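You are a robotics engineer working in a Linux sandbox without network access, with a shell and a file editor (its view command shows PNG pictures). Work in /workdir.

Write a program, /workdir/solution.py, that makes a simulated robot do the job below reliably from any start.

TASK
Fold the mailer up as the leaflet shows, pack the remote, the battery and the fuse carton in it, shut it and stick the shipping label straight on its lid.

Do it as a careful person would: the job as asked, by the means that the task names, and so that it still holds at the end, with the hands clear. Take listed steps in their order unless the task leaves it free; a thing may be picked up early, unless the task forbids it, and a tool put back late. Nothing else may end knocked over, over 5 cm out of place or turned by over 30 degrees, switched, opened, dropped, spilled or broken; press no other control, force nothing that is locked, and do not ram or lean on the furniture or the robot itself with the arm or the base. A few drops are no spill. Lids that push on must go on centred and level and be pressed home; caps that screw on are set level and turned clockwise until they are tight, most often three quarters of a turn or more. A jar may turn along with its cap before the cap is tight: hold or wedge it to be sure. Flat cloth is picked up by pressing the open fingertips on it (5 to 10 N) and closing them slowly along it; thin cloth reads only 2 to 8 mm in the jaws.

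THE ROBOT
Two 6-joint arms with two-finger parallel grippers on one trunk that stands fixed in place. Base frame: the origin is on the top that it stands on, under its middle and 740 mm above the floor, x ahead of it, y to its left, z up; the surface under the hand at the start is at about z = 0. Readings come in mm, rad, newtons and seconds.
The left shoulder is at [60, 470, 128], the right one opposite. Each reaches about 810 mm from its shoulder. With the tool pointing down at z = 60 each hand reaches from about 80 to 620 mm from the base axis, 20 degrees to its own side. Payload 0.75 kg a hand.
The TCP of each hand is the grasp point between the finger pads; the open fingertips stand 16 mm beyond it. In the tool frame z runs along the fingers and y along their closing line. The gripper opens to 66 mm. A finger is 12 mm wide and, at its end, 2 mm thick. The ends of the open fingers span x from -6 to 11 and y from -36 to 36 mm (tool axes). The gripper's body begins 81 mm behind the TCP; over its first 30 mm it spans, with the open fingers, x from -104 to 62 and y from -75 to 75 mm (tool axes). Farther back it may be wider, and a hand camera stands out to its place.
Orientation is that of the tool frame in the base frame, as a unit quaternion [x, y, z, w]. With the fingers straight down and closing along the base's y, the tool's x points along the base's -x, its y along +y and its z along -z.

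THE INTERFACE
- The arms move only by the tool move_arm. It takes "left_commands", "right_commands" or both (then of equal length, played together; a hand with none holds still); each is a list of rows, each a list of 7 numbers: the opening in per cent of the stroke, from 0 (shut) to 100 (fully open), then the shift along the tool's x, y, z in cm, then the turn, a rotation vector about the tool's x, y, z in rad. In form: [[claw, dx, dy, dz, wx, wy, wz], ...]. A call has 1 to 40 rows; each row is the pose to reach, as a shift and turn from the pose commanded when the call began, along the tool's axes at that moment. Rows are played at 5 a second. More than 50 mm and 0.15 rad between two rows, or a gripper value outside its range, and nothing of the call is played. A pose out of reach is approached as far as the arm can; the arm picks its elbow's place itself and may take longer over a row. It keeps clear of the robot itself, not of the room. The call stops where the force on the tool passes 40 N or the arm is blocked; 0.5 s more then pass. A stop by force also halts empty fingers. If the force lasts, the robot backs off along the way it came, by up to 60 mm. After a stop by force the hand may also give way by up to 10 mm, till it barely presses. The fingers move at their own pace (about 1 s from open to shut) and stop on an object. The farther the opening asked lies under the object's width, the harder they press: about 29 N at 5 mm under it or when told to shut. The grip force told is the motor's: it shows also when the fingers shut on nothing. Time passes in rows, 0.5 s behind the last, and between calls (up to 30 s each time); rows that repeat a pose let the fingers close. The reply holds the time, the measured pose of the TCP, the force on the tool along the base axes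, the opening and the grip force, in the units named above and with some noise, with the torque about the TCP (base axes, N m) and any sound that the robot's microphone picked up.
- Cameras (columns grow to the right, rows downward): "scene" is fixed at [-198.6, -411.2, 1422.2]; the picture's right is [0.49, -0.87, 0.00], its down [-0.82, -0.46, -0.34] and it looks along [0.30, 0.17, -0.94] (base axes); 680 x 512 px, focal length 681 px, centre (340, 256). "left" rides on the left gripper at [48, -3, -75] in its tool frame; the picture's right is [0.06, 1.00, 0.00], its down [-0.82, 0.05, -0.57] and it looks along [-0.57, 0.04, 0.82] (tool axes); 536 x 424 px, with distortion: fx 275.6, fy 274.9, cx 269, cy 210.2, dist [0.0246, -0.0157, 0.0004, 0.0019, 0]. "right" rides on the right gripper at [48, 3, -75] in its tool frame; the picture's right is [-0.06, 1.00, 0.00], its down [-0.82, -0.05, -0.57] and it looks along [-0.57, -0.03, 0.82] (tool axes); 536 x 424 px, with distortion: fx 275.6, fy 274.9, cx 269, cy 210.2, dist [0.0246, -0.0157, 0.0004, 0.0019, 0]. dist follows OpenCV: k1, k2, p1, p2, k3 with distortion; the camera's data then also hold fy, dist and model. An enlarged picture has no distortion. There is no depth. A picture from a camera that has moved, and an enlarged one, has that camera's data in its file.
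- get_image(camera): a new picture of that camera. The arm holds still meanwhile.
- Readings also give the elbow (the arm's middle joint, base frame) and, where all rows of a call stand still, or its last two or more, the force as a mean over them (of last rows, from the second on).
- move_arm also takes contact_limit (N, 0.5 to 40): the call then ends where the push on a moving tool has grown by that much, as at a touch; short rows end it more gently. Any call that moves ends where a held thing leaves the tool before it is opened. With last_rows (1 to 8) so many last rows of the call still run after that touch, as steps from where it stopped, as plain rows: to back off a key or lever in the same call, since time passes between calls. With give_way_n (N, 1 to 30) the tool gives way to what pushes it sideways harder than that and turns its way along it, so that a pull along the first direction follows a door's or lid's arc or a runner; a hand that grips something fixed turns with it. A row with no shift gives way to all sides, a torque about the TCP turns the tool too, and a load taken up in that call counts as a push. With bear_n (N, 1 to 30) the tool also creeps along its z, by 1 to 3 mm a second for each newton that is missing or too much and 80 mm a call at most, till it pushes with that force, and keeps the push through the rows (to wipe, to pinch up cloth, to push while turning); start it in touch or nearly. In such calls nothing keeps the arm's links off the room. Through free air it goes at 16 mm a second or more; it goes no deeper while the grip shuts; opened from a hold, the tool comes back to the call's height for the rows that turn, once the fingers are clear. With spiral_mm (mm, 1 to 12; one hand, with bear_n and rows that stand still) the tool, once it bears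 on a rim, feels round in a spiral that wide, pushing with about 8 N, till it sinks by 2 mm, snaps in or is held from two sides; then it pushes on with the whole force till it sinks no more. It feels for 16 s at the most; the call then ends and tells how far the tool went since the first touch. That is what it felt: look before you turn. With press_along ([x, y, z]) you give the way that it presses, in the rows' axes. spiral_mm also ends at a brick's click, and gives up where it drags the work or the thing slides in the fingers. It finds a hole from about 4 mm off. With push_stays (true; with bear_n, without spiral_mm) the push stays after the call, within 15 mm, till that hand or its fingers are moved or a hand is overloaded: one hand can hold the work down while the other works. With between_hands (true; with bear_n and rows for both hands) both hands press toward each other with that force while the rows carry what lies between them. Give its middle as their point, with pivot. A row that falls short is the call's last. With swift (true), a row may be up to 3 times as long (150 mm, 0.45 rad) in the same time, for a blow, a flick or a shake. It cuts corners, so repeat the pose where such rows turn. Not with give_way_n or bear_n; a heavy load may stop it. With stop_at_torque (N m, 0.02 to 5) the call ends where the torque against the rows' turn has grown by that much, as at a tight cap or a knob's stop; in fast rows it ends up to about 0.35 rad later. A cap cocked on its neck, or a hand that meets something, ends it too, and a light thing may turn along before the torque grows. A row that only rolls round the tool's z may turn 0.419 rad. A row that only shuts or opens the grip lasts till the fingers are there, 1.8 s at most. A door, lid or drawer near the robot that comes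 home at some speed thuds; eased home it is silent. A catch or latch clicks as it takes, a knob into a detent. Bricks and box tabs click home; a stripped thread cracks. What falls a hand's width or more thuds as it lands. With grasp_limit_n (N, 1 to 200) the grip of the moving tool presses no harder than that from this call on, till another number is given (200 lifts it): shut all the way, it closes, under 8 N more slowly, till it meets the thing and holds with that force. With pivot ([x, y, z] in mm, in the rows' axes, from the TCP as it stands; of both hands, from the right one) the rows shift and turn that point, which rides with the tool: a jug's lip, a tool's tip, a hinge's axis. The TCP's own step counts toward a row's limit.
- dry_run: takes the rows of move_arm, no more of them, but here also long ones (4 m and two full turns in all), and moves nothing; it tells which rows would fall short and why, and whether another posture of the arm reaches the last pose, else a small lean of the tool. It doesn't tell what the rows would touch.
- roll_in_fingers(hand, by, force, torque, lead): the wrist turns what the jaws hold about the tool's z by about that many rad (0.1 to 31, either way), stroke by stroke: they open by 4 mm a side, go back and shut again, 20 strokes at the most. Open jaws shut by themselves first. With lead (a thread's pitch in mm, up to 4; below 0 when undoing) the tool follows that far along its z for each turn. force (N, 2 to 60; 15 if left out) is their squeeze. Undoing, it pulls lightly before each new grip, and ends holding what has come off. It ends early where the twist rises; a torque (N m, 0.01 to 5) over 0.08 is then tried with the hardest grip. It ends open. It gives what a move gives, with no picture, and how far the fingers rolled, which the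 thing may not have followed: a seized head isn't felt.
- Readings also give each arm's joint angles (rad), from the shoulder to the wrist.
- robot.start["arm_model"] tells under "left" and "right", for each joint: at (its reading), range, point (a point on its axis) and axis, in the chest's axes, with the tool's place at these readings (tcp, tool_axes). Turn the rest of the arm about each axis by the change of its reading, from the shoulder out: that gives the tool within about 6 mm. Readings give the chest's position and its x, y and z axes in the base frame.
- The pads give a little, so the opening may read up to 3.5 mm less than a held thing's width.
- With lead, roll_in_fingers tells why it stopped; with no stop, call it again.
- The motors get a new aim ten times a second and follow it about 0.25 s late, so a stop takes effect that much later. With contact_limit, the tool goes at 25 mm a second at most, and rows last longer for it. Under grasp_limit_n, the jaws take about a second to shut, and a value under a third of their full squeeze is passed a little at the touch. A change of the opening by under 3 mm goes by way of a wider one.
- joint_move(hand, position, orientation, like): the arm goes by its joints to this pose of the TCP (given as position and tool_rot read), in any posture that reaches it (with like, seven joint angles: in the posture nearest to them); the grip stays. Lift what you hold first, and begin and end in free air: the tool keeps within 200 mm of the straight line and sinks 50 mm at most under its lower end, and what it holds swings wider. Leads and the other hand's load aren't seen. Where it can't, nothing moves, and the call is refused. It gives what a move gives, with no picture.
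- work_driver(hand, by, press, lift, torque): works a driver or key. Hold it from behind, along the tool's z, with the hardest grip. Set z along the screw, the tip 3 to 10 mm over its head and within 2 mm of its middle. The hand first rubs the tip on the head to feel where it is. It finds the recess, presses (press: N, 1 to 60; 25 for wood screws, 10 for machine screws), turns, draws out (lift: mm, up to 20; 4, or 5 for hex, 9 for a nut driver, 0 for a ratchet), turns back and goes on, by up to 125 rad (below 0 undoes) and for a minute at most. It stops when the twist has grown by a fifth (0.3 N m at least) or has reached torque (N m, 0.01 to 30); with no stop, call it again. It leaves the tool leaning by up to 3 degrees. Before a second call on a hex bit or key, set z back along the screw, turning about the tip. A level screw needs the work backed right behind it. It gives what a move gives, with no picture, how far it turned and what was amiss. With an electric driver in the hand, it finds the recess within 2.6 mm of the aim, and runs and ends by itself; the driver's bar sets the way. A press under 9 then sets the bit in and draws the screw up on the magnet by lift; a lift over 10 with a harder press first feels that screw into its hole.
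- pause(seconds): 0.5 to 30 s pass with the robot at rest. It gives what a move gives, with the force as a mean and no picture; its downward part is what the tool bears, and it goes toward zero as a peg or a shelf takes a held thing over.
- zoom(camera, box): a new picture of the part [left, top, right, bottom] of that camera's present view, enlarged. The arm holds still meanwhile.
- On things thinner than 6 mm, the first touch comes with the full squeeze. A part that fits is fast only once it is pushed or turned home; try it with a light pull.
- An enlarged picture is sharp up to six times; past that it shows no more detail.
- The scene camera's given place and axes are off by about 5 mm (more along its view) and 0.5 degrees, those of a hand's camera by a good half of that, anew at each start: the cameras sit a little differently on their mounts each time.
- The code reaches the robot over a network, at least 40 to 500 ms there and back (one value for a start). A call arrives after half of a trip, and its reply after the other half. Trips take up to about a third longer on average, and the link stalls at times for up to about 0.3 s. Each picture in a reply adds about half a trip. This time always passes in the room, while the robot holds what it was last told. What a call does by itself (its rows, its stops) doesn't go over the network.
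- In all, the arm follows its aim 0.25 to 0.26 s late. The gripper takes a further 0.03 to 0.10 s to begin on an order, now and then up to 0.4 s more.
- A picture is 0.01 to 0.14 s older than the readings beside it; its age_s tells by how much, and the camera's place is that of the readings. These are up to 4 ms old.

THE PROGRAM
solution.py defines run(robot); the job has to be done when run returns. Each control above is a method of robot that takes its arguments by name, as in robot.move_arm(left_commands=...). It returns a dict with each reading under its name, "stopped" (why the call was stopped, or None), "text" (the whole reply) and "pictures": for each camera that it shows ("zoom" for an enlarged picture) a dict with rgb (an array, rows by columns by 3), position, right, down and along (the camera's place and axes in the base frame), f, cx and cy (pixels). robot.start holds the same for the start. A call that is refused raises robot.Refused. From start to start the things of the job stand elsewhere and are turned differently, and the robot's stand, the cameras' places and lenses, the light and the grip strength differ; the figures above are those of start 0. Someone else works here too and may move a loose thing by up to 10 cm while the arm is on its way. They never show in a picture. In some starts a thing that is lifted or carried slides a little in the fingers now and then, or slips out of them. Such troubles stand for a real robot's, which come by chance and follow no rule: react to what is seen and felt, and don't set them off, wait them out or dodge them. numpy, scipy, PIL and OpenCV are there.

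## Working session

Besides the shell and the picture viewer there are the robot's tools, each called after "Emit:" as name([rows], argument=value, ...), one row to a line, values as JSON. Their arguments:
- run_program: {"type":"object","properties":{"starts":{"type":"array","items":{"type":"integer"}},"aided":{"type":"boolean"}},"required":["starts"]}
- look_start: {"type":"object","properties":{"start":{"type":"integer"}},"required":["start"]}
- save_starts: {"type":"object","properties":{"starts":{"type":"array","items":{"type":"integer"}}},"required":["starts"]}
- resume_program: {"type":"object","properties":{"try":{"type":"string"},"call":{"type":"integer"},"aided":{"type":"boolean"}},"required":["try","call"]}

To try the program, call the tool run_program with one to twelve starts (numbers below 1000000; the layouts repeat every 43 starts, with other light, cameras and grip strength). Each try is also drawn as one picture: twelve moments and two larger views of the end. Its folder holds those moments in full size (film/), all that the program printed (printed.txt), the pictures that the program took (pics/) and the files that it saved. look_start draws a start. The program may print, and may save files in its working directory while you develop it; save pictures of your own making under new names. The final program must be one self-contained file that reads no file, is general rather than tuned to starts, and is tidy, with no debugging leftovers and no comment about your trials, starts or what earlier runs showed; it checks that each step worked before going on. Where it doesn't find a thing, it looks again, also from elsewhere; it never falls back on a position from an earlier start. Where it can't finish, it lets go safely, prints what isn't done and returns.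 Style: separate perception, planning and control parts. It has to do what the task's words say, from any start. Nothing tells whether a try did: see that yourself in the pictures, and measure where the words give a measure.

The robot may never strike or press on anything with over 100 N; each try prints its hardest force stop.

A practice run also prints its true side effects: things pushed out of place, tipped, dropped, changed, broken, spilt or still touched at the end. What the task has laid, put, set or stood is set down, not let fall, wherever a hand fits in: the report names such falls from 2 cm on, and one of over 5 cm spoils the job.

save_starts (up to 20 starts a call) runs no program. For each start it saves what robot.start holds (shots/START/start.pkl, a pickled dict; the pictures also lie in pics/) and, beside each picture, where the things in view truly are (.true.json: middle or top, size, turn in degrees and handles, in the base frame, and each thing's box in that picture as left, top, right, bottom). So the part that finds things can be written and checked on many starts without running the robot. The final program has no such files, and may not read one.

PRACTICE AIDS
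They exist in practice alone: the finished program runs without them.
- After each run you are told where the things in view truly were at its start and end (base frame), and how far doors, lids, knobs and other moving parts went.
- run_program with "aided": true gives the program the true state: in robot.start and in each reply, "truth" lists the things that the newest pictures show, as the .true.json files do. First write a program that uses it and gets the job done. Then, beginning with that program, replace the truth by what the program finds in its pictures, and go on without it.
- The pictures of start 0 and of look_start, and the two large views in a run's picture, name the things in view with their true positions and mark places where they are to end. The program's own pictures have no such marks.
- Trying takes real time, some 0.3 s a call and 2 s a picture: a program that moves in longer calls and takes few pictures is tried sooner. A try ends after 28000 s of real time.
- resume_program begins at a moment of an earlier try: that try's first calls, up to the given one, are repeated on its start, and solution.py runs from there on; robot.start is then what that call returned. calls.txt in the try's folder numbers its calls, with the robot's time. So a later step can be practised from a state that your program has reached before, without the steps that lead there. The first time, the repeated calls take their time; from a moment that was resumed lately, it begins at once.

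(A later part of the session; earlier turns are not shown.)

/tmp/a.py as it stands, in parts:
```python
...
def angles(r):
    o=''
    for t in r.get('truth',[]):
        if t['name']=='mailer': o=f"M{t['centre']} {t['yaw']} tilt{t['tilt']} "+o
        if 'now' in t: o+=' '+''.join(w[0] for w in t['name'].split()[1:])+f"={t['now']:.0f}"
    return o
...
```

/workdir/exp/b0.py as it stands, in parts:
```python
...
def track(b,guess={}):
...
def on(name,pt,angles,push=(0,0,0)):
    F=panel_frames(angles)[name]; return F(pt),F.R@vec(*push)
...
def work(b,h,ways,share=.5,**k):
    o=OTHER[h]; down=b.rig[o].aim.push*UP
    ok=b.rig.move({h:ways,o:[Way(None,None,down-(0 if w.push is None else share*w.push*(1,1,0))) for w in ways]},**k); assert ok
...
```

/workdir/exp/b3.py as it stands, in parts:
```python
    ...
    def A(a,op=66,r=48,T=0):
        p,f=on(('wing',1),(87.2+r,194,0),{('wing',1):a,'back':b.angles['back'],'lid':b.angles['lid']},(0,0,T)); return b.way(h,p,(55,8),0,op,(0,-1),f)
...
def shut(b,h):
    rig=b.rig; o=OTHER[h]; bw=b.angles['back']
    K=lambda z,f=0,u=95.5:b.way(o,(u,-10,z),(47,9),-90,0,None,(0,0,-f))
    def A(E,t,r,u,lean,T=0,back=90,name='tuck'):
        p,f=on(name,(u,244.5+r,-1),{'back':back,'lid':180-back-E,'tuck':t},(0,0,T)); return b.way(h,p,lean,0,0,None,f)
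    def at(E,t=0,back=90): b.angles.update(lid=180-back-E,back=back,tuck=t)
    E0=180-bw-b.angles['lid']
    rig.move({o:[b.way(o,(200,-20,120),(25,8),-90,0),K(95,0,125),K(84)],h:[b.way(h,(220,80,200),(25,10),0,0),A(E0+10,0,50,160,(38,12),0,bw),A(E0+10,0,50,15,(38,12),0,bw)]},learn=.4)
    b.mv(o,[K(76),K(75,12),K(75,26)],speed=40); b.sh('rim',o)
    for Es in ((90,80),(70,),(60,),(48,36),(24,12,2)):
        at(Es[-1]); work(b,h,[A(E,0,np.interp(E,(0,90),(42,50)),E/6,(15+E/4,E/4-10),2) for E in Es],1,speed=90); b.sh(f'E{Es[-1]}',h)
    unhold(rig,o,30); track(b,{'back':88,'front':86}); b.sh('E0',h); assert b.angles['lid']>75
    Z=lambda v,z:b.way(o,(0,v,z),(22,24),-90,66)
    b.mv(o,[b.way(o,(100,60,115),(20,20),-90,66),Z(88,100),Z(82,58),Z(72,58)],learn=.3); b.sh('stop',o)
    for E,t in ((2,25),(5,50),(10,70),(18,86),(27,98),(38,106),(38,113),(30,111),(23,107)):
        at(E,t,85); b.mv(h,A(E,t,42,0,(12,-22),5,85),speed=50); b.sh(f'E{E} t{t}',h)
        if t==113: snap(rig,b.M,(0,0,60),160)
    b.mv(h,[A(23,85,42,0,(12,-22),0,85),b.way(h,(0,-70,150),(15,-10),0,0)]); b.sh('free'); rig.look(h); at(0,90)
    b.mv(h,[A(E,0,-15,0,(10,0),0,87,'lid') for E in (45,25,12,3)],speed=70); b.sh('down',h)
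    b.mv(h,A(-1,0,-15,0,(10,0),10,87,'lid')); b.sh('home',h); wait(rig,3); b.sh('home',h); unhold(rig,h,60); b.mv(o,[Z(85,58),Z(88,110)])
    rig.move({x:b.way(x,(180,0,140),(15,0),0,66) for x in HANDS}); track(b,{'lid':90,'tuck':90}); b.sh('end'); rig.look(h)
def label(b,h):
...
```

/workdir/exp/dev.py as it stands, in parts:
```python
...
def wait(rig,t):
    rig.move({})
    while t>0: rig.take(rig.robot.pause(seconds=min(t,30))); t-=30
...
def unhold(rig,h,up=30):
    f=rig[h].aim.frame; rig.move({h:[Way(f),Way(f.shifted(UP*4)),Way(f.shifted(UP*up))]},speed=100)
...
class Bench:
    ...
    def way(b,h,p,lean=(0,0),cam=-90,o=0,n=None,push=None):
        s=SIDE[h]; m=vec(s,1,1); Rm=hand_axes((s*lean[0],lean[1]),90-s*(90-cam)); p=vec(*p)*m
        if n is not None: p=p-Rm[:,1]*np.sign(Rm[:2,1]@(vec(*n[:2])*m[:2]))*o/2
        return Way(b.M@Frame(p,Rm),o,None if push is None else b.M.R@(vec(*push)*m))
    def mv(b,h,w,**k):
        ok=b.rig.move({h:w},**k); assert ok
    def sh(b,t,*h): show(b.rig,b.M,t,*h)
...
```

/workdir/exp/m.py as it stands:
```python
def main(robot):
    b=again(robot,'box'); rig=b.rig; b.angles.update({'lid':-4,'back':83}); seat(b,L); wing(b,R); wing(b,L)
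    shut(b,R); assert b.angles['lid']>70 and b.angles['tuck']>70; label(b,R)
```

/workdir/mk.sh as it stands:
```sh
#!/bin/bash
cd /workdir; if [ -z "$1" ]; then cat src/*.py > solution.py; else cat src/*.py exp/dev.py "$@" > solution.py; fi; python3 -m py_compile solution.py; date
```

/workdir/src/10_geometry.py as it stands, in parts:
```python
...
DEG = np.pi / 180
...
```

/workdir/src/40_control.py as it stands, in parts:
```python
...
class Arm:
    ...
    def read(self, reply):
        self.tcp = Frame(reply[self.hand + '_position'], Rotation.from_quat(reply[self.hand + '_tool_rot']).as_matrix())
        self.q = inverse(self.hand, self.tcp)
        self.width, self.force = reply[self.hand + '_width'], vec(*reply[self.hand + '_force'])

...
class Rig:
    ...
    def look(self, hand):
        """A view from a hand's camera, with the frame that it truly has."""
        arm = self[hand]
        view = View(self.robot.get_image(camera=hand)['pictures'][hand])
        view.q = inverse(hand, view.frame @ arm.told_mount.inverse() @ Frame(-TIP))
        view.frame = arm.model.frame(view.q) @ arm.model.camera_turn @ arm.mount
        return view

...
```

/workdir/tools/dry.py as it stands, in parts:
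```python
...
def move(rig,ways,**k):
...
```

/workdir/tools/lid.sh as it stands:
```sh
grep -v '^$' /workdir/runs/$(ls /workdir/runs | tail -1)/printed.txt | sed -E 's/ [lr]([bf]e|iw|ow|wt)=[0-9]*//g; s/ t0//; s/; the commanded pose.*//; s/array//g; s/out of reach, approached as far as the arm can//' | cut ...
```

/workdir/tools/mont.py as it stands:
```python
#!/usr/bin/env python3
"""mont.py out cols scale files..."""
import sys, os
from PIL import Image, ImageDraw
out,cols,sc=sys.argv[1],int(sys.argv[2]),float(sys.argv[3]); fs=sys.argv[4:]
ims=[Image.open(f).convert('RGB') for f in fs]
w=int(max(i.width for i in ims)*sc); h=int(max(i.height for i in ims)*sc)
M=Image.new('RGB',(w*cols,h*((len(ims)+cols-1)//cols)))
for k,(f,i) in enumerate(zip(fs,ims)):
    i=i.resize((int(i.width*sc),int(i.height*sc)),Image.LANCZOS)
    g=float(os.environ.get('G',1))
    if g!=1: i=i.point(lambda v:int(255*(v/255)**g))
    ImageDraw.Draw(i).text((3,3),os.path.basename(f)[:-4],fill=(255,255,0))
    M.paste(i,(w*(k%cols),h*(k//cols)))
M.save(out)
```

Emit:
resume_program(try="027_start65", call=175, aided=true)

```text
start 65: the program ran to its end; ended at 512 s after 63 calls; force stops 0; side effects: none; picture: runs/029_start65/film.png
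truly, at the start (base frame, mm): mailer middle [288.0, 51.0, 2.0], turned -89.0 degrees; remote middle [536.0, 276.0, 8.0], turned 75.0 degrees; mailer inside top [292.0, 51.0, 3.0], turned -89.0 degrees; battery middle [314.0, 396.0, 8.0], turned -126.0 degrees; fuse carton middle [160.0, 280.0, 8.0], turned -49.0 degrees; shipping label middle [275.0, -359.0, 75.0], turned -71.0 degrees; mailer right back ear middle [384.0, -69.0, 2.0], turned to 0.0 degrees (shut 90.0, open 0.0); mailer right outer wall middle [291.0, -83.0, 2.0], turned to -0.0 degrees (shut 90.0, open 0.0); mailer back wall middle [383.0, 53.0, 2.0], turned to -0.0 degrees (shut 90.0, open 0.0); mailer right wall top middle [292.0, -122.0, 2.0], turned to 0.0 degrees (shut 90.0, open 0.0); mailer right lid wing middle [478.0, -59.0, 2.0], turned to 0.0 degrees (shut 90.0, open 0.0); mailer right inner wall middle [293.0, -160.0, 2.0], turned to 0.0 degrees (shut 90.0, open 0.0); mailer lid middle [476.0, 55.0, 2.0], turned to -0.0 degrees (shut 90.0, open 0.0); mailer right front ear middle [198.0, -72.0, 2.0], turned to -0.0 degrees (shut 90.0, open 0.0); mailer front wall middle [194.0, 49.0, 2.0], turned to 0.0 degrees (shut 90.0, open 0.0); mailer left back ear middle [379.0, 174.0, 2.0], turned to 0.0 degrees (shut 90.0, open 0.0)
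truly, at the end (base frame, mm): mailer middle [238.0, 34.0, 2.0], turned -98.0 degrees; remote middle [536.0, 276.0, 8.0], turned 75.0 degrees; battery middle [314.0, 396.0, 8.0], turned -126.0 degrees; fuse carton middle [160.0, 280.0, 8.0], turned -49.0 degrees; shipping label middle [275.0, -359.0, 75.0], turned -71.0 degrees; mailer left wall top middle [250.0, 128.0, 73.0], turned to 89.0 degrees (shut 90.0, open 0.0); mailer left lid wing middle [244.0, 120.0, 82.0], turned to 91.8 degrees (shut 90.0, open 0.0); mailer right wall top middle [225.0, -60.0, 73.0], turned to 83.5 degrees (shut 90.0, open 0.0); mailer right lid wing middle [221.0, -51.0, 82.0], turned to 91.4 degrees (shut 90.0, open 0.0); mailer left outer wall middle [251.0, 132.0, 37.0], turned to 89.6 degrees (shut 90.0, open 0.0); mailer right outer wall middle [225.0, -64.0, 37.0], turned to 89.6 degrees (shut 90.0, open 0.0); mailer right inner wall middle [226.0, -57.0, 38.0], turned to 95.8 degrees (shut 90.0, open 0.0); mailer right front ear middle [192.0, -56.0, 36.0], turned to 89.5 degrees (shut 90.0, open 0.0); mailer lid middle [247.0, 33.0, 104.0], turned to 55.5 degrees (shut 90.0, open 0.0); mailer tuck flap middle [172.0, 43.0, 150.0], turned to 7.3 degrees (shut 90.0, open 0.0); mailer back wall middle [296.0, 26.0, 37.0], turned to 91.1 degrees (shut 90.0, open 0.0)
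truly, parts that move: mailer right back ear turns from 90 (shut) to 0 (open) degrees: 0 at the start, 0 to 89.5 on the way, 89.5 at the end; mailer right outer wall turns from 90 (shut) to 0 (open) degrees: -0 at the start, -0 to 89.6 on the way, 89.6 at the end; mailer back wall turns from 90 (shut) to 0 (open) degrees: -0 at the start, -0 to 91.1 on the way, 91.1 at the end; mailer right wall top turns from 90 (shut) to 0 (open) degrees: 0 at the start, 0 to 84.1 on the way, 83.5 at the end; mailer right lid wing turns from 90 (shut) to 0 (open) degrees: 0 at the start, 0 to 160.1 on the way, 91.4 at the end; mailer right inner wall turns from 90 (shut) to 0 (open) degrees: 0 at the start, 0 to 95.8 on the way, 95.8 at the end; mailer lid turns from 90 (shut) to 0 (open) degrees: -0 at the start, -8.3 to 88.1 on the way, 55.5 at the end; mailer right front ear turns from 90 (shut) to 0 (open) degrees: -0 at the start, -0 to 89.5 on the way, 89.5 at the end
w=96 rlw=91 row=90 rwt=84 tf=11
#231 home: r[ 1.1 -37.6 74.9] e[ 1.1 -0.8 1.7] F[-2 2 21] w0 | M[245, 32, 2] -97 t0 bw=91 fw=89 llw=92 l=88 rfe=90 riw=96 rlw=91 row=90 rwt=84 tf=7
#233 home: r[ 1.2 -37.6 74.9] e[ 1.2 -0.8 1.8] F[ 1 -1 11] w0 | M[245, 32, 2] -97 t0 bw=91 fw=89 llw=92 l=88 rfe=90 riw=96 rlw=91 row=90 rwt=84 tf=7
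#237 end: | M[238, 34, 2] -98 t0 liw=90 llw=92 low=90 lwt=89 l=56 rfe=90 riw=96 rlw=91 row=90 rwt=84
ASSERT ssert b.angles['lid']>70 and b.angles['tuck']>70; label(b,R)
real 269 s
```

```bash
cd /workdir; tools/lid.sh | tail -n +10; d=runs/029_start65/pics; python3 tools/mont.py /tmp/a.png 4 0.6 $(ls $d/*.png | grep -v scene | tail -4)
```

```text
#209 rim: l[-96.1 -11.1 73.6] e[-0.6 -1.1 -1.4] F[ 3 4 20] w0 | M[276, 23, 2] -94 t1 bw=86 fw=87 llw=92 l=-6 rlw=92
#210 E80: r[ 10.7 31.6 230.2] e[-2.7 -1.5 -3.9] F[-8 7 4] w0 | M[275, 23, 4] -94 t1 bw=90 fw=87 llw=92 l=12 rlw=92 tf=3
#211 E70: r[ 10.6  6.8 223.2] e[-1.1 1.1 -3.1] F[-8 7 4] w0 | M[275, 23, 4] -94 t1 bw=91 fw=87 llw=92 l=18 rlw=92 tf=4
#212 E60: r[ 9.8 -20.1 211.3] e[-0.2 -0.4 -2.6] F[-8 6 4] w0 | M[275, 23, 4] -94 t1 bw=91 fw=87 llw=92 l=29 rlw=92 tf=4
#213 E36: r[ 6.5 -70.2 167.1] e[ 0.5 -1.4 -1.3] F[0 2 4] w0 | M[275, 23, 4] -94 t1 bw=91 fw=87 llw=92 l=53 rlw=92 tf=4
#214 E2: r[ 3.6 -97.6 75.6] e[ 3.3 -0.1 -4.9] F[5 1 1] w0 | M[275, 23, 3] -94 t1 bw=91 fw=87 llw=92 l=88 tf=4
#216 E0: r[ 4.5 -96.4 76.6] e[ 3.3 0.1 -3.8] F[ 5 0 -1] w0 | M[275, 24, 2] -94 fw=87 llw=92 l=87 rlw=92 tf=4
#217 stop: l[-0.5 70.8 51.6] e[-0.5 -1.2 -6.4] F[ 8 10 0] w66 | M[275, 24, 2] -95 bw=91 fw=87 llw=92 l=87 rlw=92 tf=4
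#218 E2 t25: r[ 1.2 -92.6 61. ] e[ 1.2 -3.8 -1.1] F[ 9 -3 3] w0 | M[288, 35, 13] -89 t11 bw=91 fw=87 llw=92 l=88 rlw=92 tf=11
#219 E5 t50: r[ 0.1 -86.9 55.6] e[ 0.1 -6.5 1.4] F[-2 -7 8] w0 | M[290, 37, 13] -88 t11 bw=91 fw=88 llw=92 l=87 rlw=92 tf=22
#220 E10 t70: r[ -1. -76.3 58.9] e[-1. -5.5 1.9] F[ 6 -7 0] w0 | M[292, 39, 5] -87 t3 bw=91 fw=88 llw=92 l=87 rlw=92 tf=28
#221 E18 t86: r[ -0.9 -64.1 69.9] e[-0.9 -2.3 0.3] F[-2 -5 1] w0 | M[290, 38, 2] -88 bw=91 fw=89 llw=92 l=88 rlw=92 tf=18
#222 E27 t98: r[ 1.7 -47.6 82.2] e[ 1.7 5.3 -3.2] F[ 1 -2 -3] w0 | M[287, 37, 1] -88 bw=91 fw=89 llw=92 l=85 rlw=92 tf=12
#223 E38 t106: r[ 3. -36. 100.4] e[ 3.  7.1 -4.3] F[ 1 -1 -4] w0 | M[285, 37, 2] -88 bw=91 fw=89 llw=92 l=76 rlw=92 tf=11
#224 E38 t113: r[ 1. -31.6 101.7] e[ 1.  6.8 -1.1] F[ 1 -1 2] w0 | M[285, 37, 2] -88 bw=91 fw=89 llw=92 l=74 rlw=92 tf=11
#226 E30 t111: r[ 3.2 -34.7 90.1] e[3.2 8.3 1.7] F[-2 0 3] w0 | M[283, 35, 2] -88 bw=91 fw=89 llw=92 l=81 rlw=92 tf=11
#227 E23 t107: r[ 3.2 -36.4 78.6] e[ 3.2 10.7 3.2] F[-2 1 4] w0 | M[283, 35, 2] -88 bw=91 fw=89 llw=92 l=87 rlw=92 tf=11
#228 free: | M[245, 33, 2] -97 bw=91 fw=89 llw=92 l=55 rlw=91 tf=11
#230 down: r[ 0.3 -36.8 82.4] e[ 0.3 -0.3 2.3] F[-1 0 4] w0 | M[245, 33, 2] -97 bw=91 fw=89 llw=92 l=82 rlw=91 tf=11
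#231 home: r[ 1.1 -37.6 74.9] e[ 1.1 -0.8 1.7] F[-2 2 21] w0 | M[245, 32, 2] -97 bw=91 fw=89 llw=92 l=88 rlw=91 tf=7
#233 home: r[ 1.2 -37.6 74.9] e[ 1.2 -0.8 1.8] F[ 1 -1 11] w0 | M[245, 32, 2] -97 bw=91 fw=89 llw=92 l=88 rlw=91 tf=7
#237 end: | M[238, 34, 2] -98 llw=92 l=56 rlw=91
ASSERT ssert b.angles['lid']>70 and b.angles['tuck']>70; label(b,R)
real 269 s
```

View /tmp/a.png

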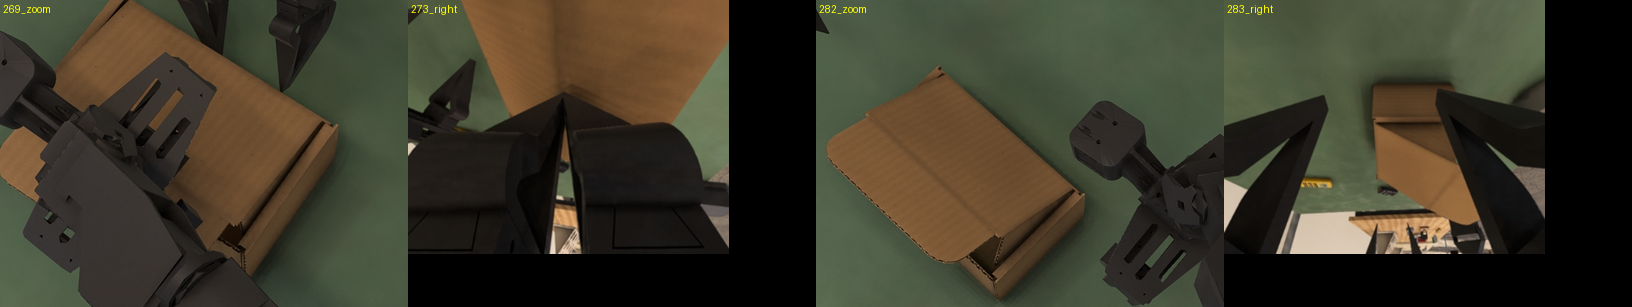

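```bash
cd /workdir
python3 - <<'E'
p='exp/b3.py'; s=open(p).read()
s=s.replace("E/6,(15+E/4,E/4-10),2)","E*.66-45,(32+E/15,E/4-10),2)")
i=s.index("    unhold(rig,o,30); track(b,{'back':88"); j=s.index("    rig.move({x:b.way(x,(180,0,140)")
s=s[:i]+'''    for E,t in ((2,25),(5,50),(10,70),(18,86),(27,98),(38,106),(38,115),(30,113),(23,109)):
        at(E,t,88); work(b,h,[A(E,t,42,-45,(32,-22),6,88)],1,speed=50); b.sh(f'E{E} t{t}',h)
        if t in(86,115): rig.look(o)
    work(b,h,[A(23,85,42,-45,(32,-22),0,88),b.way(h,(-20,-95,110),(20,-15),0,0),b.way(h,(0,-90,170),(15,-10),0,0)]); b.sh('free'); rig.look(o); at(0,90)
    b.mv(h,[A(E,0,-15,0,(15,0),0,87,'lid') for E in (55,25,12,3)],speed=70); b.sh('down',h)
    b.mv(h,A(-1,0,-15,0,(15,0),10,87,'lid')); b.sh('home',h); wait(rig,3); b.sh('home',h); unhold(rig,h,60); unhold(rig,o,30)
'''+s[j:]
open(p,'w').write(s)
E
./mk.sh exp/b[0123].py exp/m.py; python3 tools/dry.py 65 2>&1 | grep 'q[0-9]\|HANDS\|low\|Error' | sed "s/: .* ->//"
```

```text
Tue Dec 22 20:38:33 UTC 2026
```

Emit:
resume_program(try="027_start65", call=175, aided=true)

```text
start 65: the program ran to its end; ended at 508 s after 61 calls; force stops 0; side effects: none; picture: runs/030_start65/film.png
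truly, at the start (base frame, mm): mailer middle [288.0, 51.0, 2.0], turned -89.0 degrees; remote middle [536.0, 276.0, 8.0], turned 75.0 degrees; mailer inside top [292.0, 51.0, 3.0], turned -89.0 degrees; battery middle [314.0, 396.0, 8.0], turned -126.0 degrees; fuse carton middle [160.0, 280.0, 8.0], turned -49.0 degrees; shipping label middle [275.0, -359.0, 75.0], turned -71.0 degrees; mailer right back ear middle [384.0, -69.0, 2.0], turned to 0.0 degrees (shut 90.0, open 0.0); mailer right outer wall middle [291.0, -83.0, 2.0], turned to -0.0 degrees (shut 90.0, open 0.0); mailer back wall middle [383.0, 53.0, 2.0], turned to -0.0 degrees (shut 90.0, open 0.0); mailer right wall top middle [292.0, -122.0, 2.0], turned to 0.0 degrees (shut 90.0, open 0.0); mailer right lid wing middle [478.0, -59.0, 2.0], turned to 0.0 degrees (shut 90.0, open 0.0); mailer right inner wall middle [293.0, -160.0, 2.0], turned to 0.0 degrees (shut 90.0, open 0.0); mailer lid middle [476.0, 55.0, 2.0], turned to -0.0 degrees (shut 90.0, open 0.0); mailer right front ear middle [198.0, -72.0, 2.0], turned to -0.0 degrees (shut 90.0, open 0.0); mailer front wall middle [194.0, 49.0, 2.0], turned to 0.0 degrees (shut 90.0, open 0.0); mailer left back ear middle [379.0, 174.0, 2.0], turned to 0.0 degrees (shut 90.0, open 0.0)
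truly, at the end (base frame, mm): mailer middle [275.0, 16.0, 2.0], turned -86.0 degrees; remote middle [536.0, 276.0, 8.0], turned 75.0 degrees; battery middle [314.0, 396.0, 8.0], turned -126.0 degrees; fuse carton middle [160.0, 280.0, 8.0], turned -49.0 degrees; shipping label middle [275.0, -359.0, 75.0], turned -71.0 degrees; mailer right lid wing middle [276.0, -70.0, 81.0], turned to 91.4 degrees (shut 90.0, open 0.0); mailer right wall top middle [281.0, -79.0, 73.0], turned to 83.4 degrees (shut 90.0, open 0.0); mailer left wall top middle [269.0, 111.0, 73.0], turned to 89.9 degrees (shut 90.0, open 0.0); mailer left lid wing middle [264.0, 102.0, 81.0], turned to 90.7 degrees (shut 90.0, open 0.0); mailer right outer wall middle [281.0, -82.0, 37.0], turned to 89.7 degrees (shut 90.0, open 0.0); mailer right front ear middle [249.0, -81.0, 35.0], turned to 89.5 degrees (shut 90.0, open 0.0); mailer right inner wall middle [281.0, -75.0, 38.0], turned to 96.0 degrees (shut 90.0, open 0.0); mailer left outer wall middle [269.0, 114.0, 37.0], turned to 89.6 degrees (shut 90.0, open 0.0); mailer left inner wall middle [269.0, 107.0, 38.0], turned to 89.5 degrees (shut 90.0, open 0.0); mailer left front ear middle [237.0, 109.0, 35.0], turned to 89.5 degrees (shut 90.0, open 0.0); mailer tuck flap middle [205.0, 12.0, 140.0], turned to 22.0 degrees (shut 90.0, open 0.0)
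truly, parts that move: mailer right back ear turns from 90 (shut) to 0 (open) degrees: 0 at the start, 0 to 89.5 on the way, 89.5 at the end; mailer right outer wall turns from 90 (shut) to 0 (open) degrees: -0 at the start, -0 to 89.7 on the way, 89.7 at the end; mailer back wall turns from 90 (shut) to 0 (open) degrees: -0 at the start, -0 to 91.1 on the way, 91.1 at the end; mailer right wall top turns from 90 (shut) to 0 (open) degrees: 0 at the start, 0 to 84.1 on the way, 83.4 at the end; mailer right lid wing turns from 90 (shut) to 0 (open) degrees: 0 at the start, 0 to 160.1 on the way, 91.4 at the end; mailer right inner wall turns from 90 (shut) to 0 (open) degrees: 0 at the start, 0 to 96 on the way, 96 at the end; mailer lid turns from 90 (shut) to 0 (open) degrees: -0 at the start, -7.4 to 92.3 on the way, 56.4 at the end; mailer right front ear turns from 90 (shut) to 0 (open) degrees: -0 at the start, -0 to 89.5 on the way, 89.5 at the end
92 rwt=83 tf=23
#229 home: r[ 1. -35.6 76.1] e[1. 1.2 2.9] F[-3 1 19] w0 | M[281, 27, 2] -91 t0 fw=91 lbe=90 lfe=90 liw=90 llw=91 low=90 lwt=90 l=88 rlw=92 rwt=83 tf=19
#231 home: r[ 1.1 -35.5 76.3] e[1.1 1.3 3.1] F[-1 1 9] w0 | M[281, 27, 2] -91 t0 fw=91 lbe=90 lfe=90 liw=90 llw=91 low=90 lwt=90 l=88 rlw=92 rwt=83 tf=19
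#235 end: | M[275, 16, 2] -86 t0 liw=90 llw=91 low=90 lwt=90 l=56 rfe=90 riw=96 rlw=91 row=90 rwt=83 tf=22
ASSERT ssert b.angles['lid']>70 and b.angles['tuck']>70; label(b,R)
real 270 s
```

```bash
cd /workdir; tools/lid.sh | tail -n +15; d=runs/030_start65/pics; python3 tools/mont.py /tmp/a.png 4 0.6 $(ls $d/*.png | grep -v scene | tail -8)
```

```text
#214 E2: r[-40.4 -97.6 77. ] e[ 3.3 -0.1 -3.4] F[-1 0 4] w0 | M[275, 24, 4] -94 t1 bw=91 fw=87 llw=91 l=88 tf=3
#215 E2 t25: r[-41.4 -92.6 60.1] e[ 3.6 0. -2.2] F[ 1 -2 8] w0 | M[275, 25, 2] -94 bw=91 fw=88 llw=91 l=87 tf=31
#216 E5 t50: r[-41.5 -84.3 50.8] e[ 3.5 -0.2 -3.8] F[ 2 -5 7] w0 | M[275, 25, 2] -94 bw=91 fw=90 llw=91 l=86 tf=52
#217 E10 t70: r[-43.5 -80.  53.1] e[ 1.5 -5.6 -4.1] F[ 5 -8 -2] w0 | M[276, 26, 2] -94 bw=91 fw=90 llw=91 l=86 tf=54
#218 E18 t86: r[-42.9 -70.6 63.7] e[ 2.1 -5.1 -6.1] F[ 1 -7 -2] w0 | M[280, 27, 2] -92 bw=86 fw=91 llw=91 l=89 tf=48
#220 E27 t98: r[-42.3 -55.  80.1] e[ 2.7 1.6 -5.5] F[ 0 -3 -3] w0 | M[281, 27, 2] -91 bw=84 fw=91 llw=91 l=90 tf=32
#221 E38 t106: r[-42.3 -41.2 99. ] e[ 2.7 5.6 -6. ] F[ 1 -2 -1] w0 | M[281, 27, 2] -91 bw=84 fw=91 llw=91 l=84 rlw=92 tf=27
#222 E38 t115: r[-42.4 -30.9 100.5] e[ 2.6 9.7 -2.1] F[ 3 -1 1] w0 | M[281, 27, 2] -91 bw=84 fw=91 llw=91 l=82 rlw=92 tf=26
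#224 E30 t113: r[-42.3 -33.9 89.4] e[ 2.7 11.4 1.1] F[-2 2 4] w0 | M[281, 27, 2] -91 bw=84 fw=91 llw=91 l=89 tf=26
#225 E23 t109: r[-42.1 -36.3 81. ] e[ 2.9 13.1 5.5] F[1 1 7] w0 | M[281, 27, 2] -91 bw=85 fw=91 llw=91 l=92 tf=21
#226 free: | M[281, 27, 2] -91 bw=91 fw=91 llw=91 l=56 rlw=92 tf=23
#228 down: r[ -0.3 -34.  82.4] e[-0.3 2.5 2.3] F[-2 2 4] w0 | M[281, 27, 2] -91 fw=91 llw=91 l=84 rlw=92 tf=23
#229 home: r[ 1. -35.6 76.1] e[1. 1.2 2.9] F[-3 1 19] w0 | M[281, 27, 2] -91 fw=91 llw=91 l=88 rlw=92 tf=19
#231 home: r[ 1.1 -35.5 76.3] e[1.1 1.3 3.1] F[-1 1 9] w0 | M[281, 27, 2] -91 fw=91 llw=91 l=88 rlw=92 tf=19
#235 end: | M[275, 16, 2] -86 llw=91 l=56 rlw=91 tf=22
ASSERT ssert b.angles['lid']>70 and b.angles['tuck']>70; label(b,R)
real 270 s
```

View /tmp/a.png

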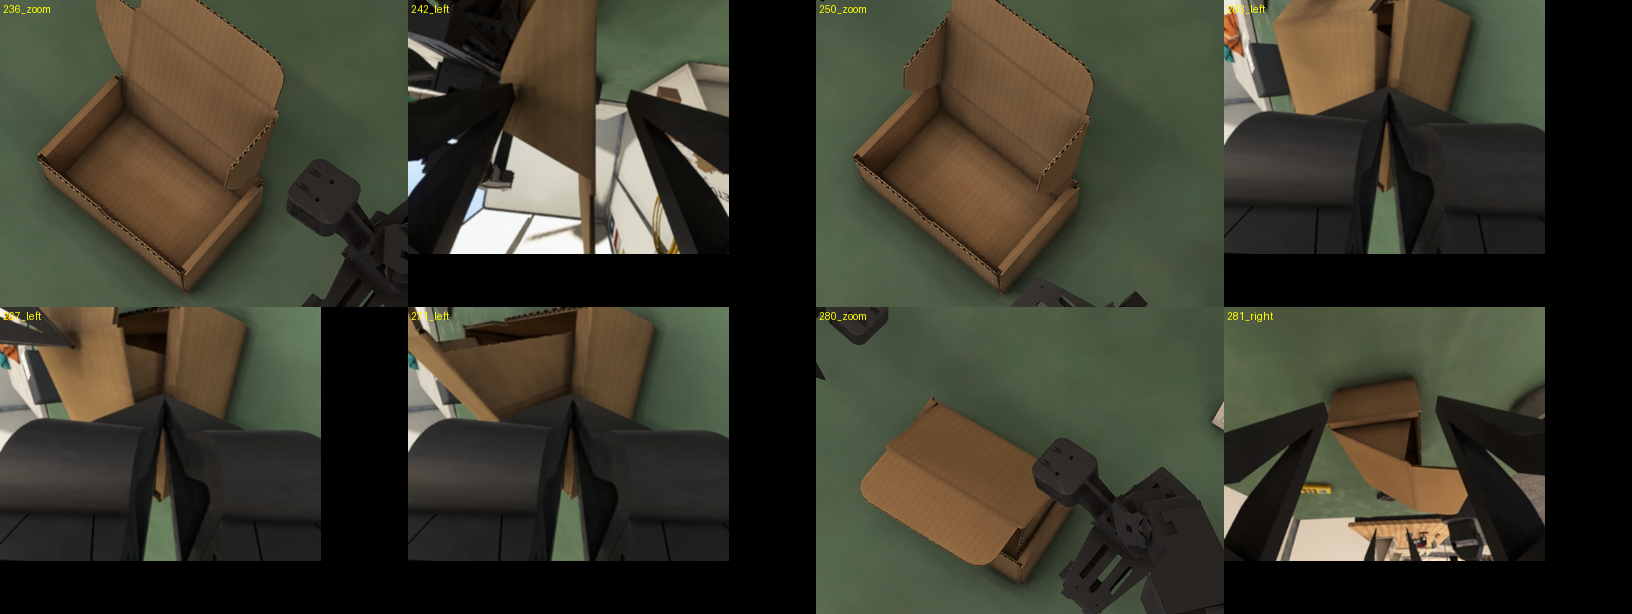

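```bash
cd /workdir
python3 - <<'E'
p='exp/b3.py'; s=open(p).read()
i=s.index("    for E,t in ((2,25),(5,50)"); j=s.index("    work(b,h,[A(23,85,42")
s=s[:i]+'''    at(4,60); work(b,h,[A(E,t,48,-45,(32,-12),6) for E,t in ((2,20),(3,40),(5,60))],1,speed=50); b.sh('broken',h); wait(rig,2)
    at(34,28); work(b,h,[A(E,t,48,-45,(32,-5)) for E,t in ((4,35),(15,25),(30,22),(42,20))],1,speed=120); b.sh('sprung',h)
    def D(E,t,lv,ahead=0):
        e=on('tuck',(-45,309.3,0),{'back':90,'lid':90-E,'tuck':t})[0]; return b.way(h,e+(0,-22*np.tan((27+lv)*DEG)-1.5-ahead,-22),(32,lv),0,0,None,None if ahead else (0,3.5,-1))
    work(b,h,[D(50,20,0,25),D(34,28,8,20)],1,speed=120)
    for E,t,lv in ((34,34,8),(38,55,5),(44,75,0),(50,95,-5),(56,114,-8)):
        at(E,t); work(b,h,[D(E,t,lv)],1,speed=50); b.sh(f'D{E} t{t}',h)
    rig.look(o); wait(rig,2); at(46,66); work(b,h,[D(52,90,-8,1),D(47,66,-8,1),D(47,60,-10,20)],1,speed=100); b.sh('rest'); track(b,{'lid':44,'tuck':66,'back':90}); E1=180-b.angles['back']-b.angles['lid']; t1=b.angles['tuck']
    work(b,h,[A(E1,t1-25,50,-45,(32,-10),0,b.angles['back'])])
    for E,t in ((E1,t1),(E1-4,85),(42,100),(42,113),(32,112),(24,109)):
        at(E,t,88); work(b,h,[A(E,t,46,-45,(32,np.interp(t-E,(30,85),(-10,-22))),(t-t1)/12,88)],1,speed=50); b.sh(f'E{E} t{t}',h)
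    rig.look(o)
'''+s[j:]
open(p,'w').write(s)
E
./mk.sh exp/b[0123].py exp/m.py; python3 tools/dry.py 65 2>&1 | grep -v '^$' | sed "s/: .* ->//; s/l:('[a-z]*', -1) -\?[012]//g" | cut -c1-150 | sed -n '12,32p'
```

```text
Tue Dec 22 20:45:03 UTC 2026
#211 work  r:tuck 0   
#214 work  r:lid -6 r:tuck -17   
#215 work    
#216 work  r:tuck -3   
#217 work  r:tuck -3   
#218 work  r:tuck -3   
#219 work  r:tuck -2   
#220 work  r:lid -1 r:tuck -2   
#223 work  r:tuck -9   
#224 work    
#225 work  r:tuck -1   
#226 work  r:tuck -1   
#227 work  r:tuck -1   
#228 work  r:tuck -1   
#229 work  r:lid -1 r:tuck -2   
#230 work  r:front 3 r:lid -2 r:tuck -4   
#231 work    
#233 shut  r:lid -1
#236 unhold  r:lid -1
#237 unhold    
#239 label  r:front -2 r:lid -7 r:tuck -3 r:('outer', -1) -2 r:('rim', -1) -2 r:('inner', -1) -1 r:('front ear', -1) -1 r:('wing', -1) -1
```

Emit:
resume_program(try="027_start65", call=175, aided=true)

```text
start 65: the program ran to its end; ended at 561 s after 84 calls; force stops 0; side effects: none; picture: runs/031_start65/film.png
truly, at the start (base frame, mm): mailer middle [288.0, 51.0, 2.0], turned -89.0 degrees; remote middle [536.0, 276.0, 8.0], turned 75.0 degrees; mailer inside top [292.0, 51.0, 3.0], turned -89.0 degrees; battery middle [314.0, 396.0, 8.0], turned -126.0 degrees; fuse carton middle [160.0, 280.0, 8.0], turned -49.0 degrees; shipping label middle [275.0, -359.0, 75.0], turned -71.0 degrees; mailer right back ear middle [384.0, -69.0, 2.0], turned to 0.0 degrees (shut 90.0, open 0.0); mailer right outer wall middle [291.0, -83.0, 2.0], turned to -0.0 degrees (shut 90.0, open 0.0); mailer back wall middle [383.0, 53.0, 2.0], turned to -0.0 degrees (shut 90.0, open 0.0); mailer right wall top middle [292.0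, -122.0, 2.0], turned to 0.0 degrees (shut 90.0, open 0.0); mailer right lid wing middle [478.0, -59.0, 2.0], turned to 0.0 degrees (shut 90.0, open 0.0); mailer right inner wall middle [293.0, -160.0, 2.0], turned to 0.0 degrees (shut 90.0, open 0.0); mailer lid middle [476.0, 55.0, 2.0], turned to -0.0 degrees (shut 90.0, open 0.0); mailer right front ear middle [198.0, -72.0, 2.0], turned to -0.0 degrees (shut 90.0, open 0.0); mailer front wall middle [194.0, 49.0, 2.0], turned to 0.0 degrees (shut 90.0, open 0.0); mailer left back ear middle [379.0, 174.0, 2.0], turned to 0.0 degrees (shut 90.0, open 0.0)
truly, at the end (base frame, mm): mailer middle [258.0, 17.0, 2.0], turned -64.0 degrees; remote middle [536.0, 276.0, 8.0], turned 75.0 degrees; battery middle [314.0, 396.0, 8.0], turned -126.0 degrees; fuse carton middle [160.0, 280.0, 8.0], turned -49.0 degrees; shipping label middle [279.0, 0.0, 72.0], turned -64.0 degrees; mailer right wall top middle [300.0, -69.0, 73.0], turned to 83.4 degrees (shut 90.0, open 0.0); mailer right front ear middle [268.0, -84.0, 37.0], turned to 89.5 degrees (shut 90.0, open 0.0); mailer right outer wall middle [301.0, -72.0, 37.0], turned to 89.6 degrees (shut 90.0, open 0.0); mailer left wall top middle [217.0, 102.0, 73.0], turned to 89.9 degrees (shut 90.0, open 0.0); mailer right inner wall middle [298.0, -66.0, 38.0], turned to 96.0 degrees (shut 90.0, open 0.0); mailer left back ear middle [249.0, 118.0, 38.0], turned to 89.5 degrees (shut 90.0, open 0.0); mailer right lid wing middle [305.0, -57.0, 43.0], turned to 91.2 degrees (shut 90.0, open 0.0); mailer left lid wing middle [229.0, 99.0, 43.0], turned to 90.7 degrees (shut 90.0, open 0.0); mailer left outer wall middle [215.0, 105.0, 37.0], turned to 89.6 degrees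 (shut 90.0, open 0.0); mailer left inner wall middle [218.0, 99.0, 38.0], turned to 89.5 degrees (shut 90.0, open 0.0); mailer lid middle [266.0, 20.0, 70.0], turned to 98.1 degrees (shut 90.0, open 0.0)
truly, parts that move: mailer right back ear turns from 90 (shut) to 0 (open) degrees: 0 at the start, 0 to 89.5 on the way, 89.5 at the end; mailer right outer wall turns from 90 (shut) to 0 (open) degrees: -0 at the start, -0 to 89.6 on the way, 89.6 at the end; mailer back wall turns from 90 (shut) to 0 (open) degrees: -0 at the start, -0 to 91.1 on the way, 84.2 at the end; mailer right wall top turns from 90 (shut) to 0 (open) degrees: 0 at the start, 0 to 84.1 on the way, 83.4 at the end; mailer right lid wing turns from 90 (shut) to 0 (open) degrees: 0 at the start, 0 to 160.3 on the way, 91.2 at the end; mailer right inner wall turns from 90 (shut) to 0 (open) degrees: 0 at the start, 0 to 96 on the way, 96 at the end; mailer lid turns from 90 (shut) to 0 (open) degrees: -0 at the start, -7.3 to 98.1 on the way, 98.1 at the end; mailer right front ear turns from 90 (shut) to 0 (open) degrees: -0 at the start, -0 to 89.5 on the way, 89.5 at the end
0 lwt=90 rfe=90 riw=96 rlw=91 row=90 rwt=83
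above [(array([ 24.2,  13. , 107. ]), -94.0, 52, [76.0, 139.0])]
laid [(array([25.2, 14.1, 81. ]), -94.0, 5, [71.0, 92.0])]
free [(array([ 28.4, -17.8, 104. ]), -104.0, 10, [86.0, 123.0])]
#254 free: | M[235, 11, 18] -105 t10 bw=84 fw=86 l=98 rbe=90 rfe=90 riw=96 rlw=91 row=90 rwt=83 tf=81
wiped [(array([23.7,  5.9, 72. ]), -64.0, 2, [70.0, 74.0])]
#258 end: | M[258, 17, 2] -64 t0 lbe=90 llw=91 low=90 lwt=90 rbe=90 rfe=90 riw=96 rlw=91 row=90 rwt=83
real 324 s
```

```bash
cd /workdir; tools/lid.sh | tail -n +15; d=runs/031_start65/pics; python3 tools/mont.py /tmp/a.png 4 0.6 $(ls $d/*.png | grep -v scene | tail -8)
```

```text
#214 E2: r[-40.2 -97.2 77.2] e[ 3.5 0.3 -3.3] F[2 0 4] w0 | M[275, 23, 4] -94 t1 bw=91 fw=87 llw=91 l=88 tf=4
#215 broken: r[-43.5 -83.4 42.2] e[ 1.5 1.3 -2.4] F[-2 -5 6] w0 | M[274, 24, 2] -95 bw=91 fw=91 llw=91 l=86 tf=61
#218 sprung: r[-45.1 -71.5 165.6] e[-0.1 -1.9 -3.9] F[ 1 -2 -3] w0 | M[274, 24, 2] -95 bw=91 fw=91 llw=91 l=52 rlw=91 tf=33
#220 D34 t34: r[ -45.1 -115.8 116.4] e[-0.1 1.8 0.3] F[ 9 -5 -1] w0 | M[274, 24, 2] -95 bw=89 fw=91 llw=91 l=50 rlw=91 tf=43
#221 D38 t55: r[ -45.5 -108.2 104.8] e[-0.5 0.7 1.3] F[-4 -2 4] w0 | M[274, 24, 2] -95 bw=85 fw=91 llw=91 l=55 rlw=91 tf=51
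#222 D44 t75: r[-44.9 -94.  97.9] e[ 0.1 -1.6 -0.1] F[ 0 -3 4] w0 | M[274, 24, 2] -95 bw=84 fw=91 llw=91 l=51 rlw=91 tf=68
#223 D50 t95: r[-44.6 -71.4 94.2] e[0.4 0.4 0.7] F[-4 -3 4] w0 | M[274, 24, 2] -95 bw=84 fw=91 llw=91 l=43 rlw=91 tf=89
#224 D56 t114: r[-44.3 -49.5 92.3] e[0.7 0.2 1.1] F[ 8 -5 2] w0 | M[274, 24, 2] -95 bw=84 fw=91 llw=91 l=35 rlw=91 tf=106
#228 rest: | M[274, 24, 2] -95 bw=84 fw=91 llw=91 l=45 rlw=91 tf=61
#230 E50.5 t61.1: r[-44.7 -58.5 154.4] e[ 0.3 -1.5 -0.4] F[-2 1 3] w0 | M[274, 24, 2] -95 bw=84 fw=91 llw=91 l=45 rlw=91 tf=61
#231 E46.5 t85: r[-44.6 -57.2 127.9] e[ 0.4 -2.3 -0.9] F[-2 0 4] w0 | M[274, 24, 2] -95 bw=84 fw=91 llw=91 l=51 rlw=91 tf=78
#232 E42 t100: r[-44.1 -50.9 109.8] e[ 0.9 -0.8 -1.6] F[-3 -1 4] w0 | M[274, 24, 2] -95 bw=84 fw=91 llw=91 l=55 rlw=91 tf=93
#233 E42 t113: r[-44.4 -42.3 106.6] e[ 0.6 -1.4 0.2] F[-2 -3 4] w0 | M[275, 24, 2] -95 bw=84 fw=91 llw=91 l=63 rlw=91 tf=101
#234 E32 t112: r[-44.8 -44.4 88.6] e[0.2 1.7 0.4] F[-2 -3 4] w0 | M[275, 24, 2] -94 bw=84 fw=91 llw=91 l=72 rlw=91 tf=104
#235 E24 t109: r[-45.1 -48.  74.8] e[-0.1 1.6 1.4] F[-1 -3 3] w0 | M[275, 24, 2] -94 bw=84 fw=91 llw=91 l=80 rlw=91 tf=99
#237 free: | M[275, 24, 2] -94 bw=84 fw=86 llw=91 l=80 tf=93
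#239 down: r[ -1.2 -34.6 81.9] e[-1.2 1.9 1.8] F[-2 1 3] w0 | M[275, 24, 2] -94 fw=86 llw=91 l=92 rlw=91 tf=86
#240 home: r[ 1.7 -36.8 69.6] e[ 1.7 0.1 -3.6] F[-2 2 19] w0 | M[275, 24, 2] -94 fw=86 llw=91 l=98 tf=81
#242 home: r[ 1.8 -36.8 69.9] e[ 1.8 0.1 -3.3] F[3 0 4] w0 | M[275, 24, 2] -94 fw=86 llw=91 l=98 tf=81
#246 end: | M[275, 24, 2] -94 llw=91 rlw=91
above [(([ 24.2,  13. , 107. ]), -94.0, 52, [76.0, 139.0])]
laid [(([25.2, 14.1, 81. ]), -94.0, 5, [71.0, 92.0])]
free [(([ 28.4, -17.8, 104. ]), -104.0, 10, [86.0, 123.0])]
#254 free: | M[235, 11, 18] -105 t10 bw=84 fw=86 l=98 rlw=91 tf=81
wiped [(([23.7,  5.9, 72. ]), -64.0, 2, [70.0, 74.0])]
#258 end: | M[258, 17, 2] -64 llw=91 rlw=91
real 324 s
```

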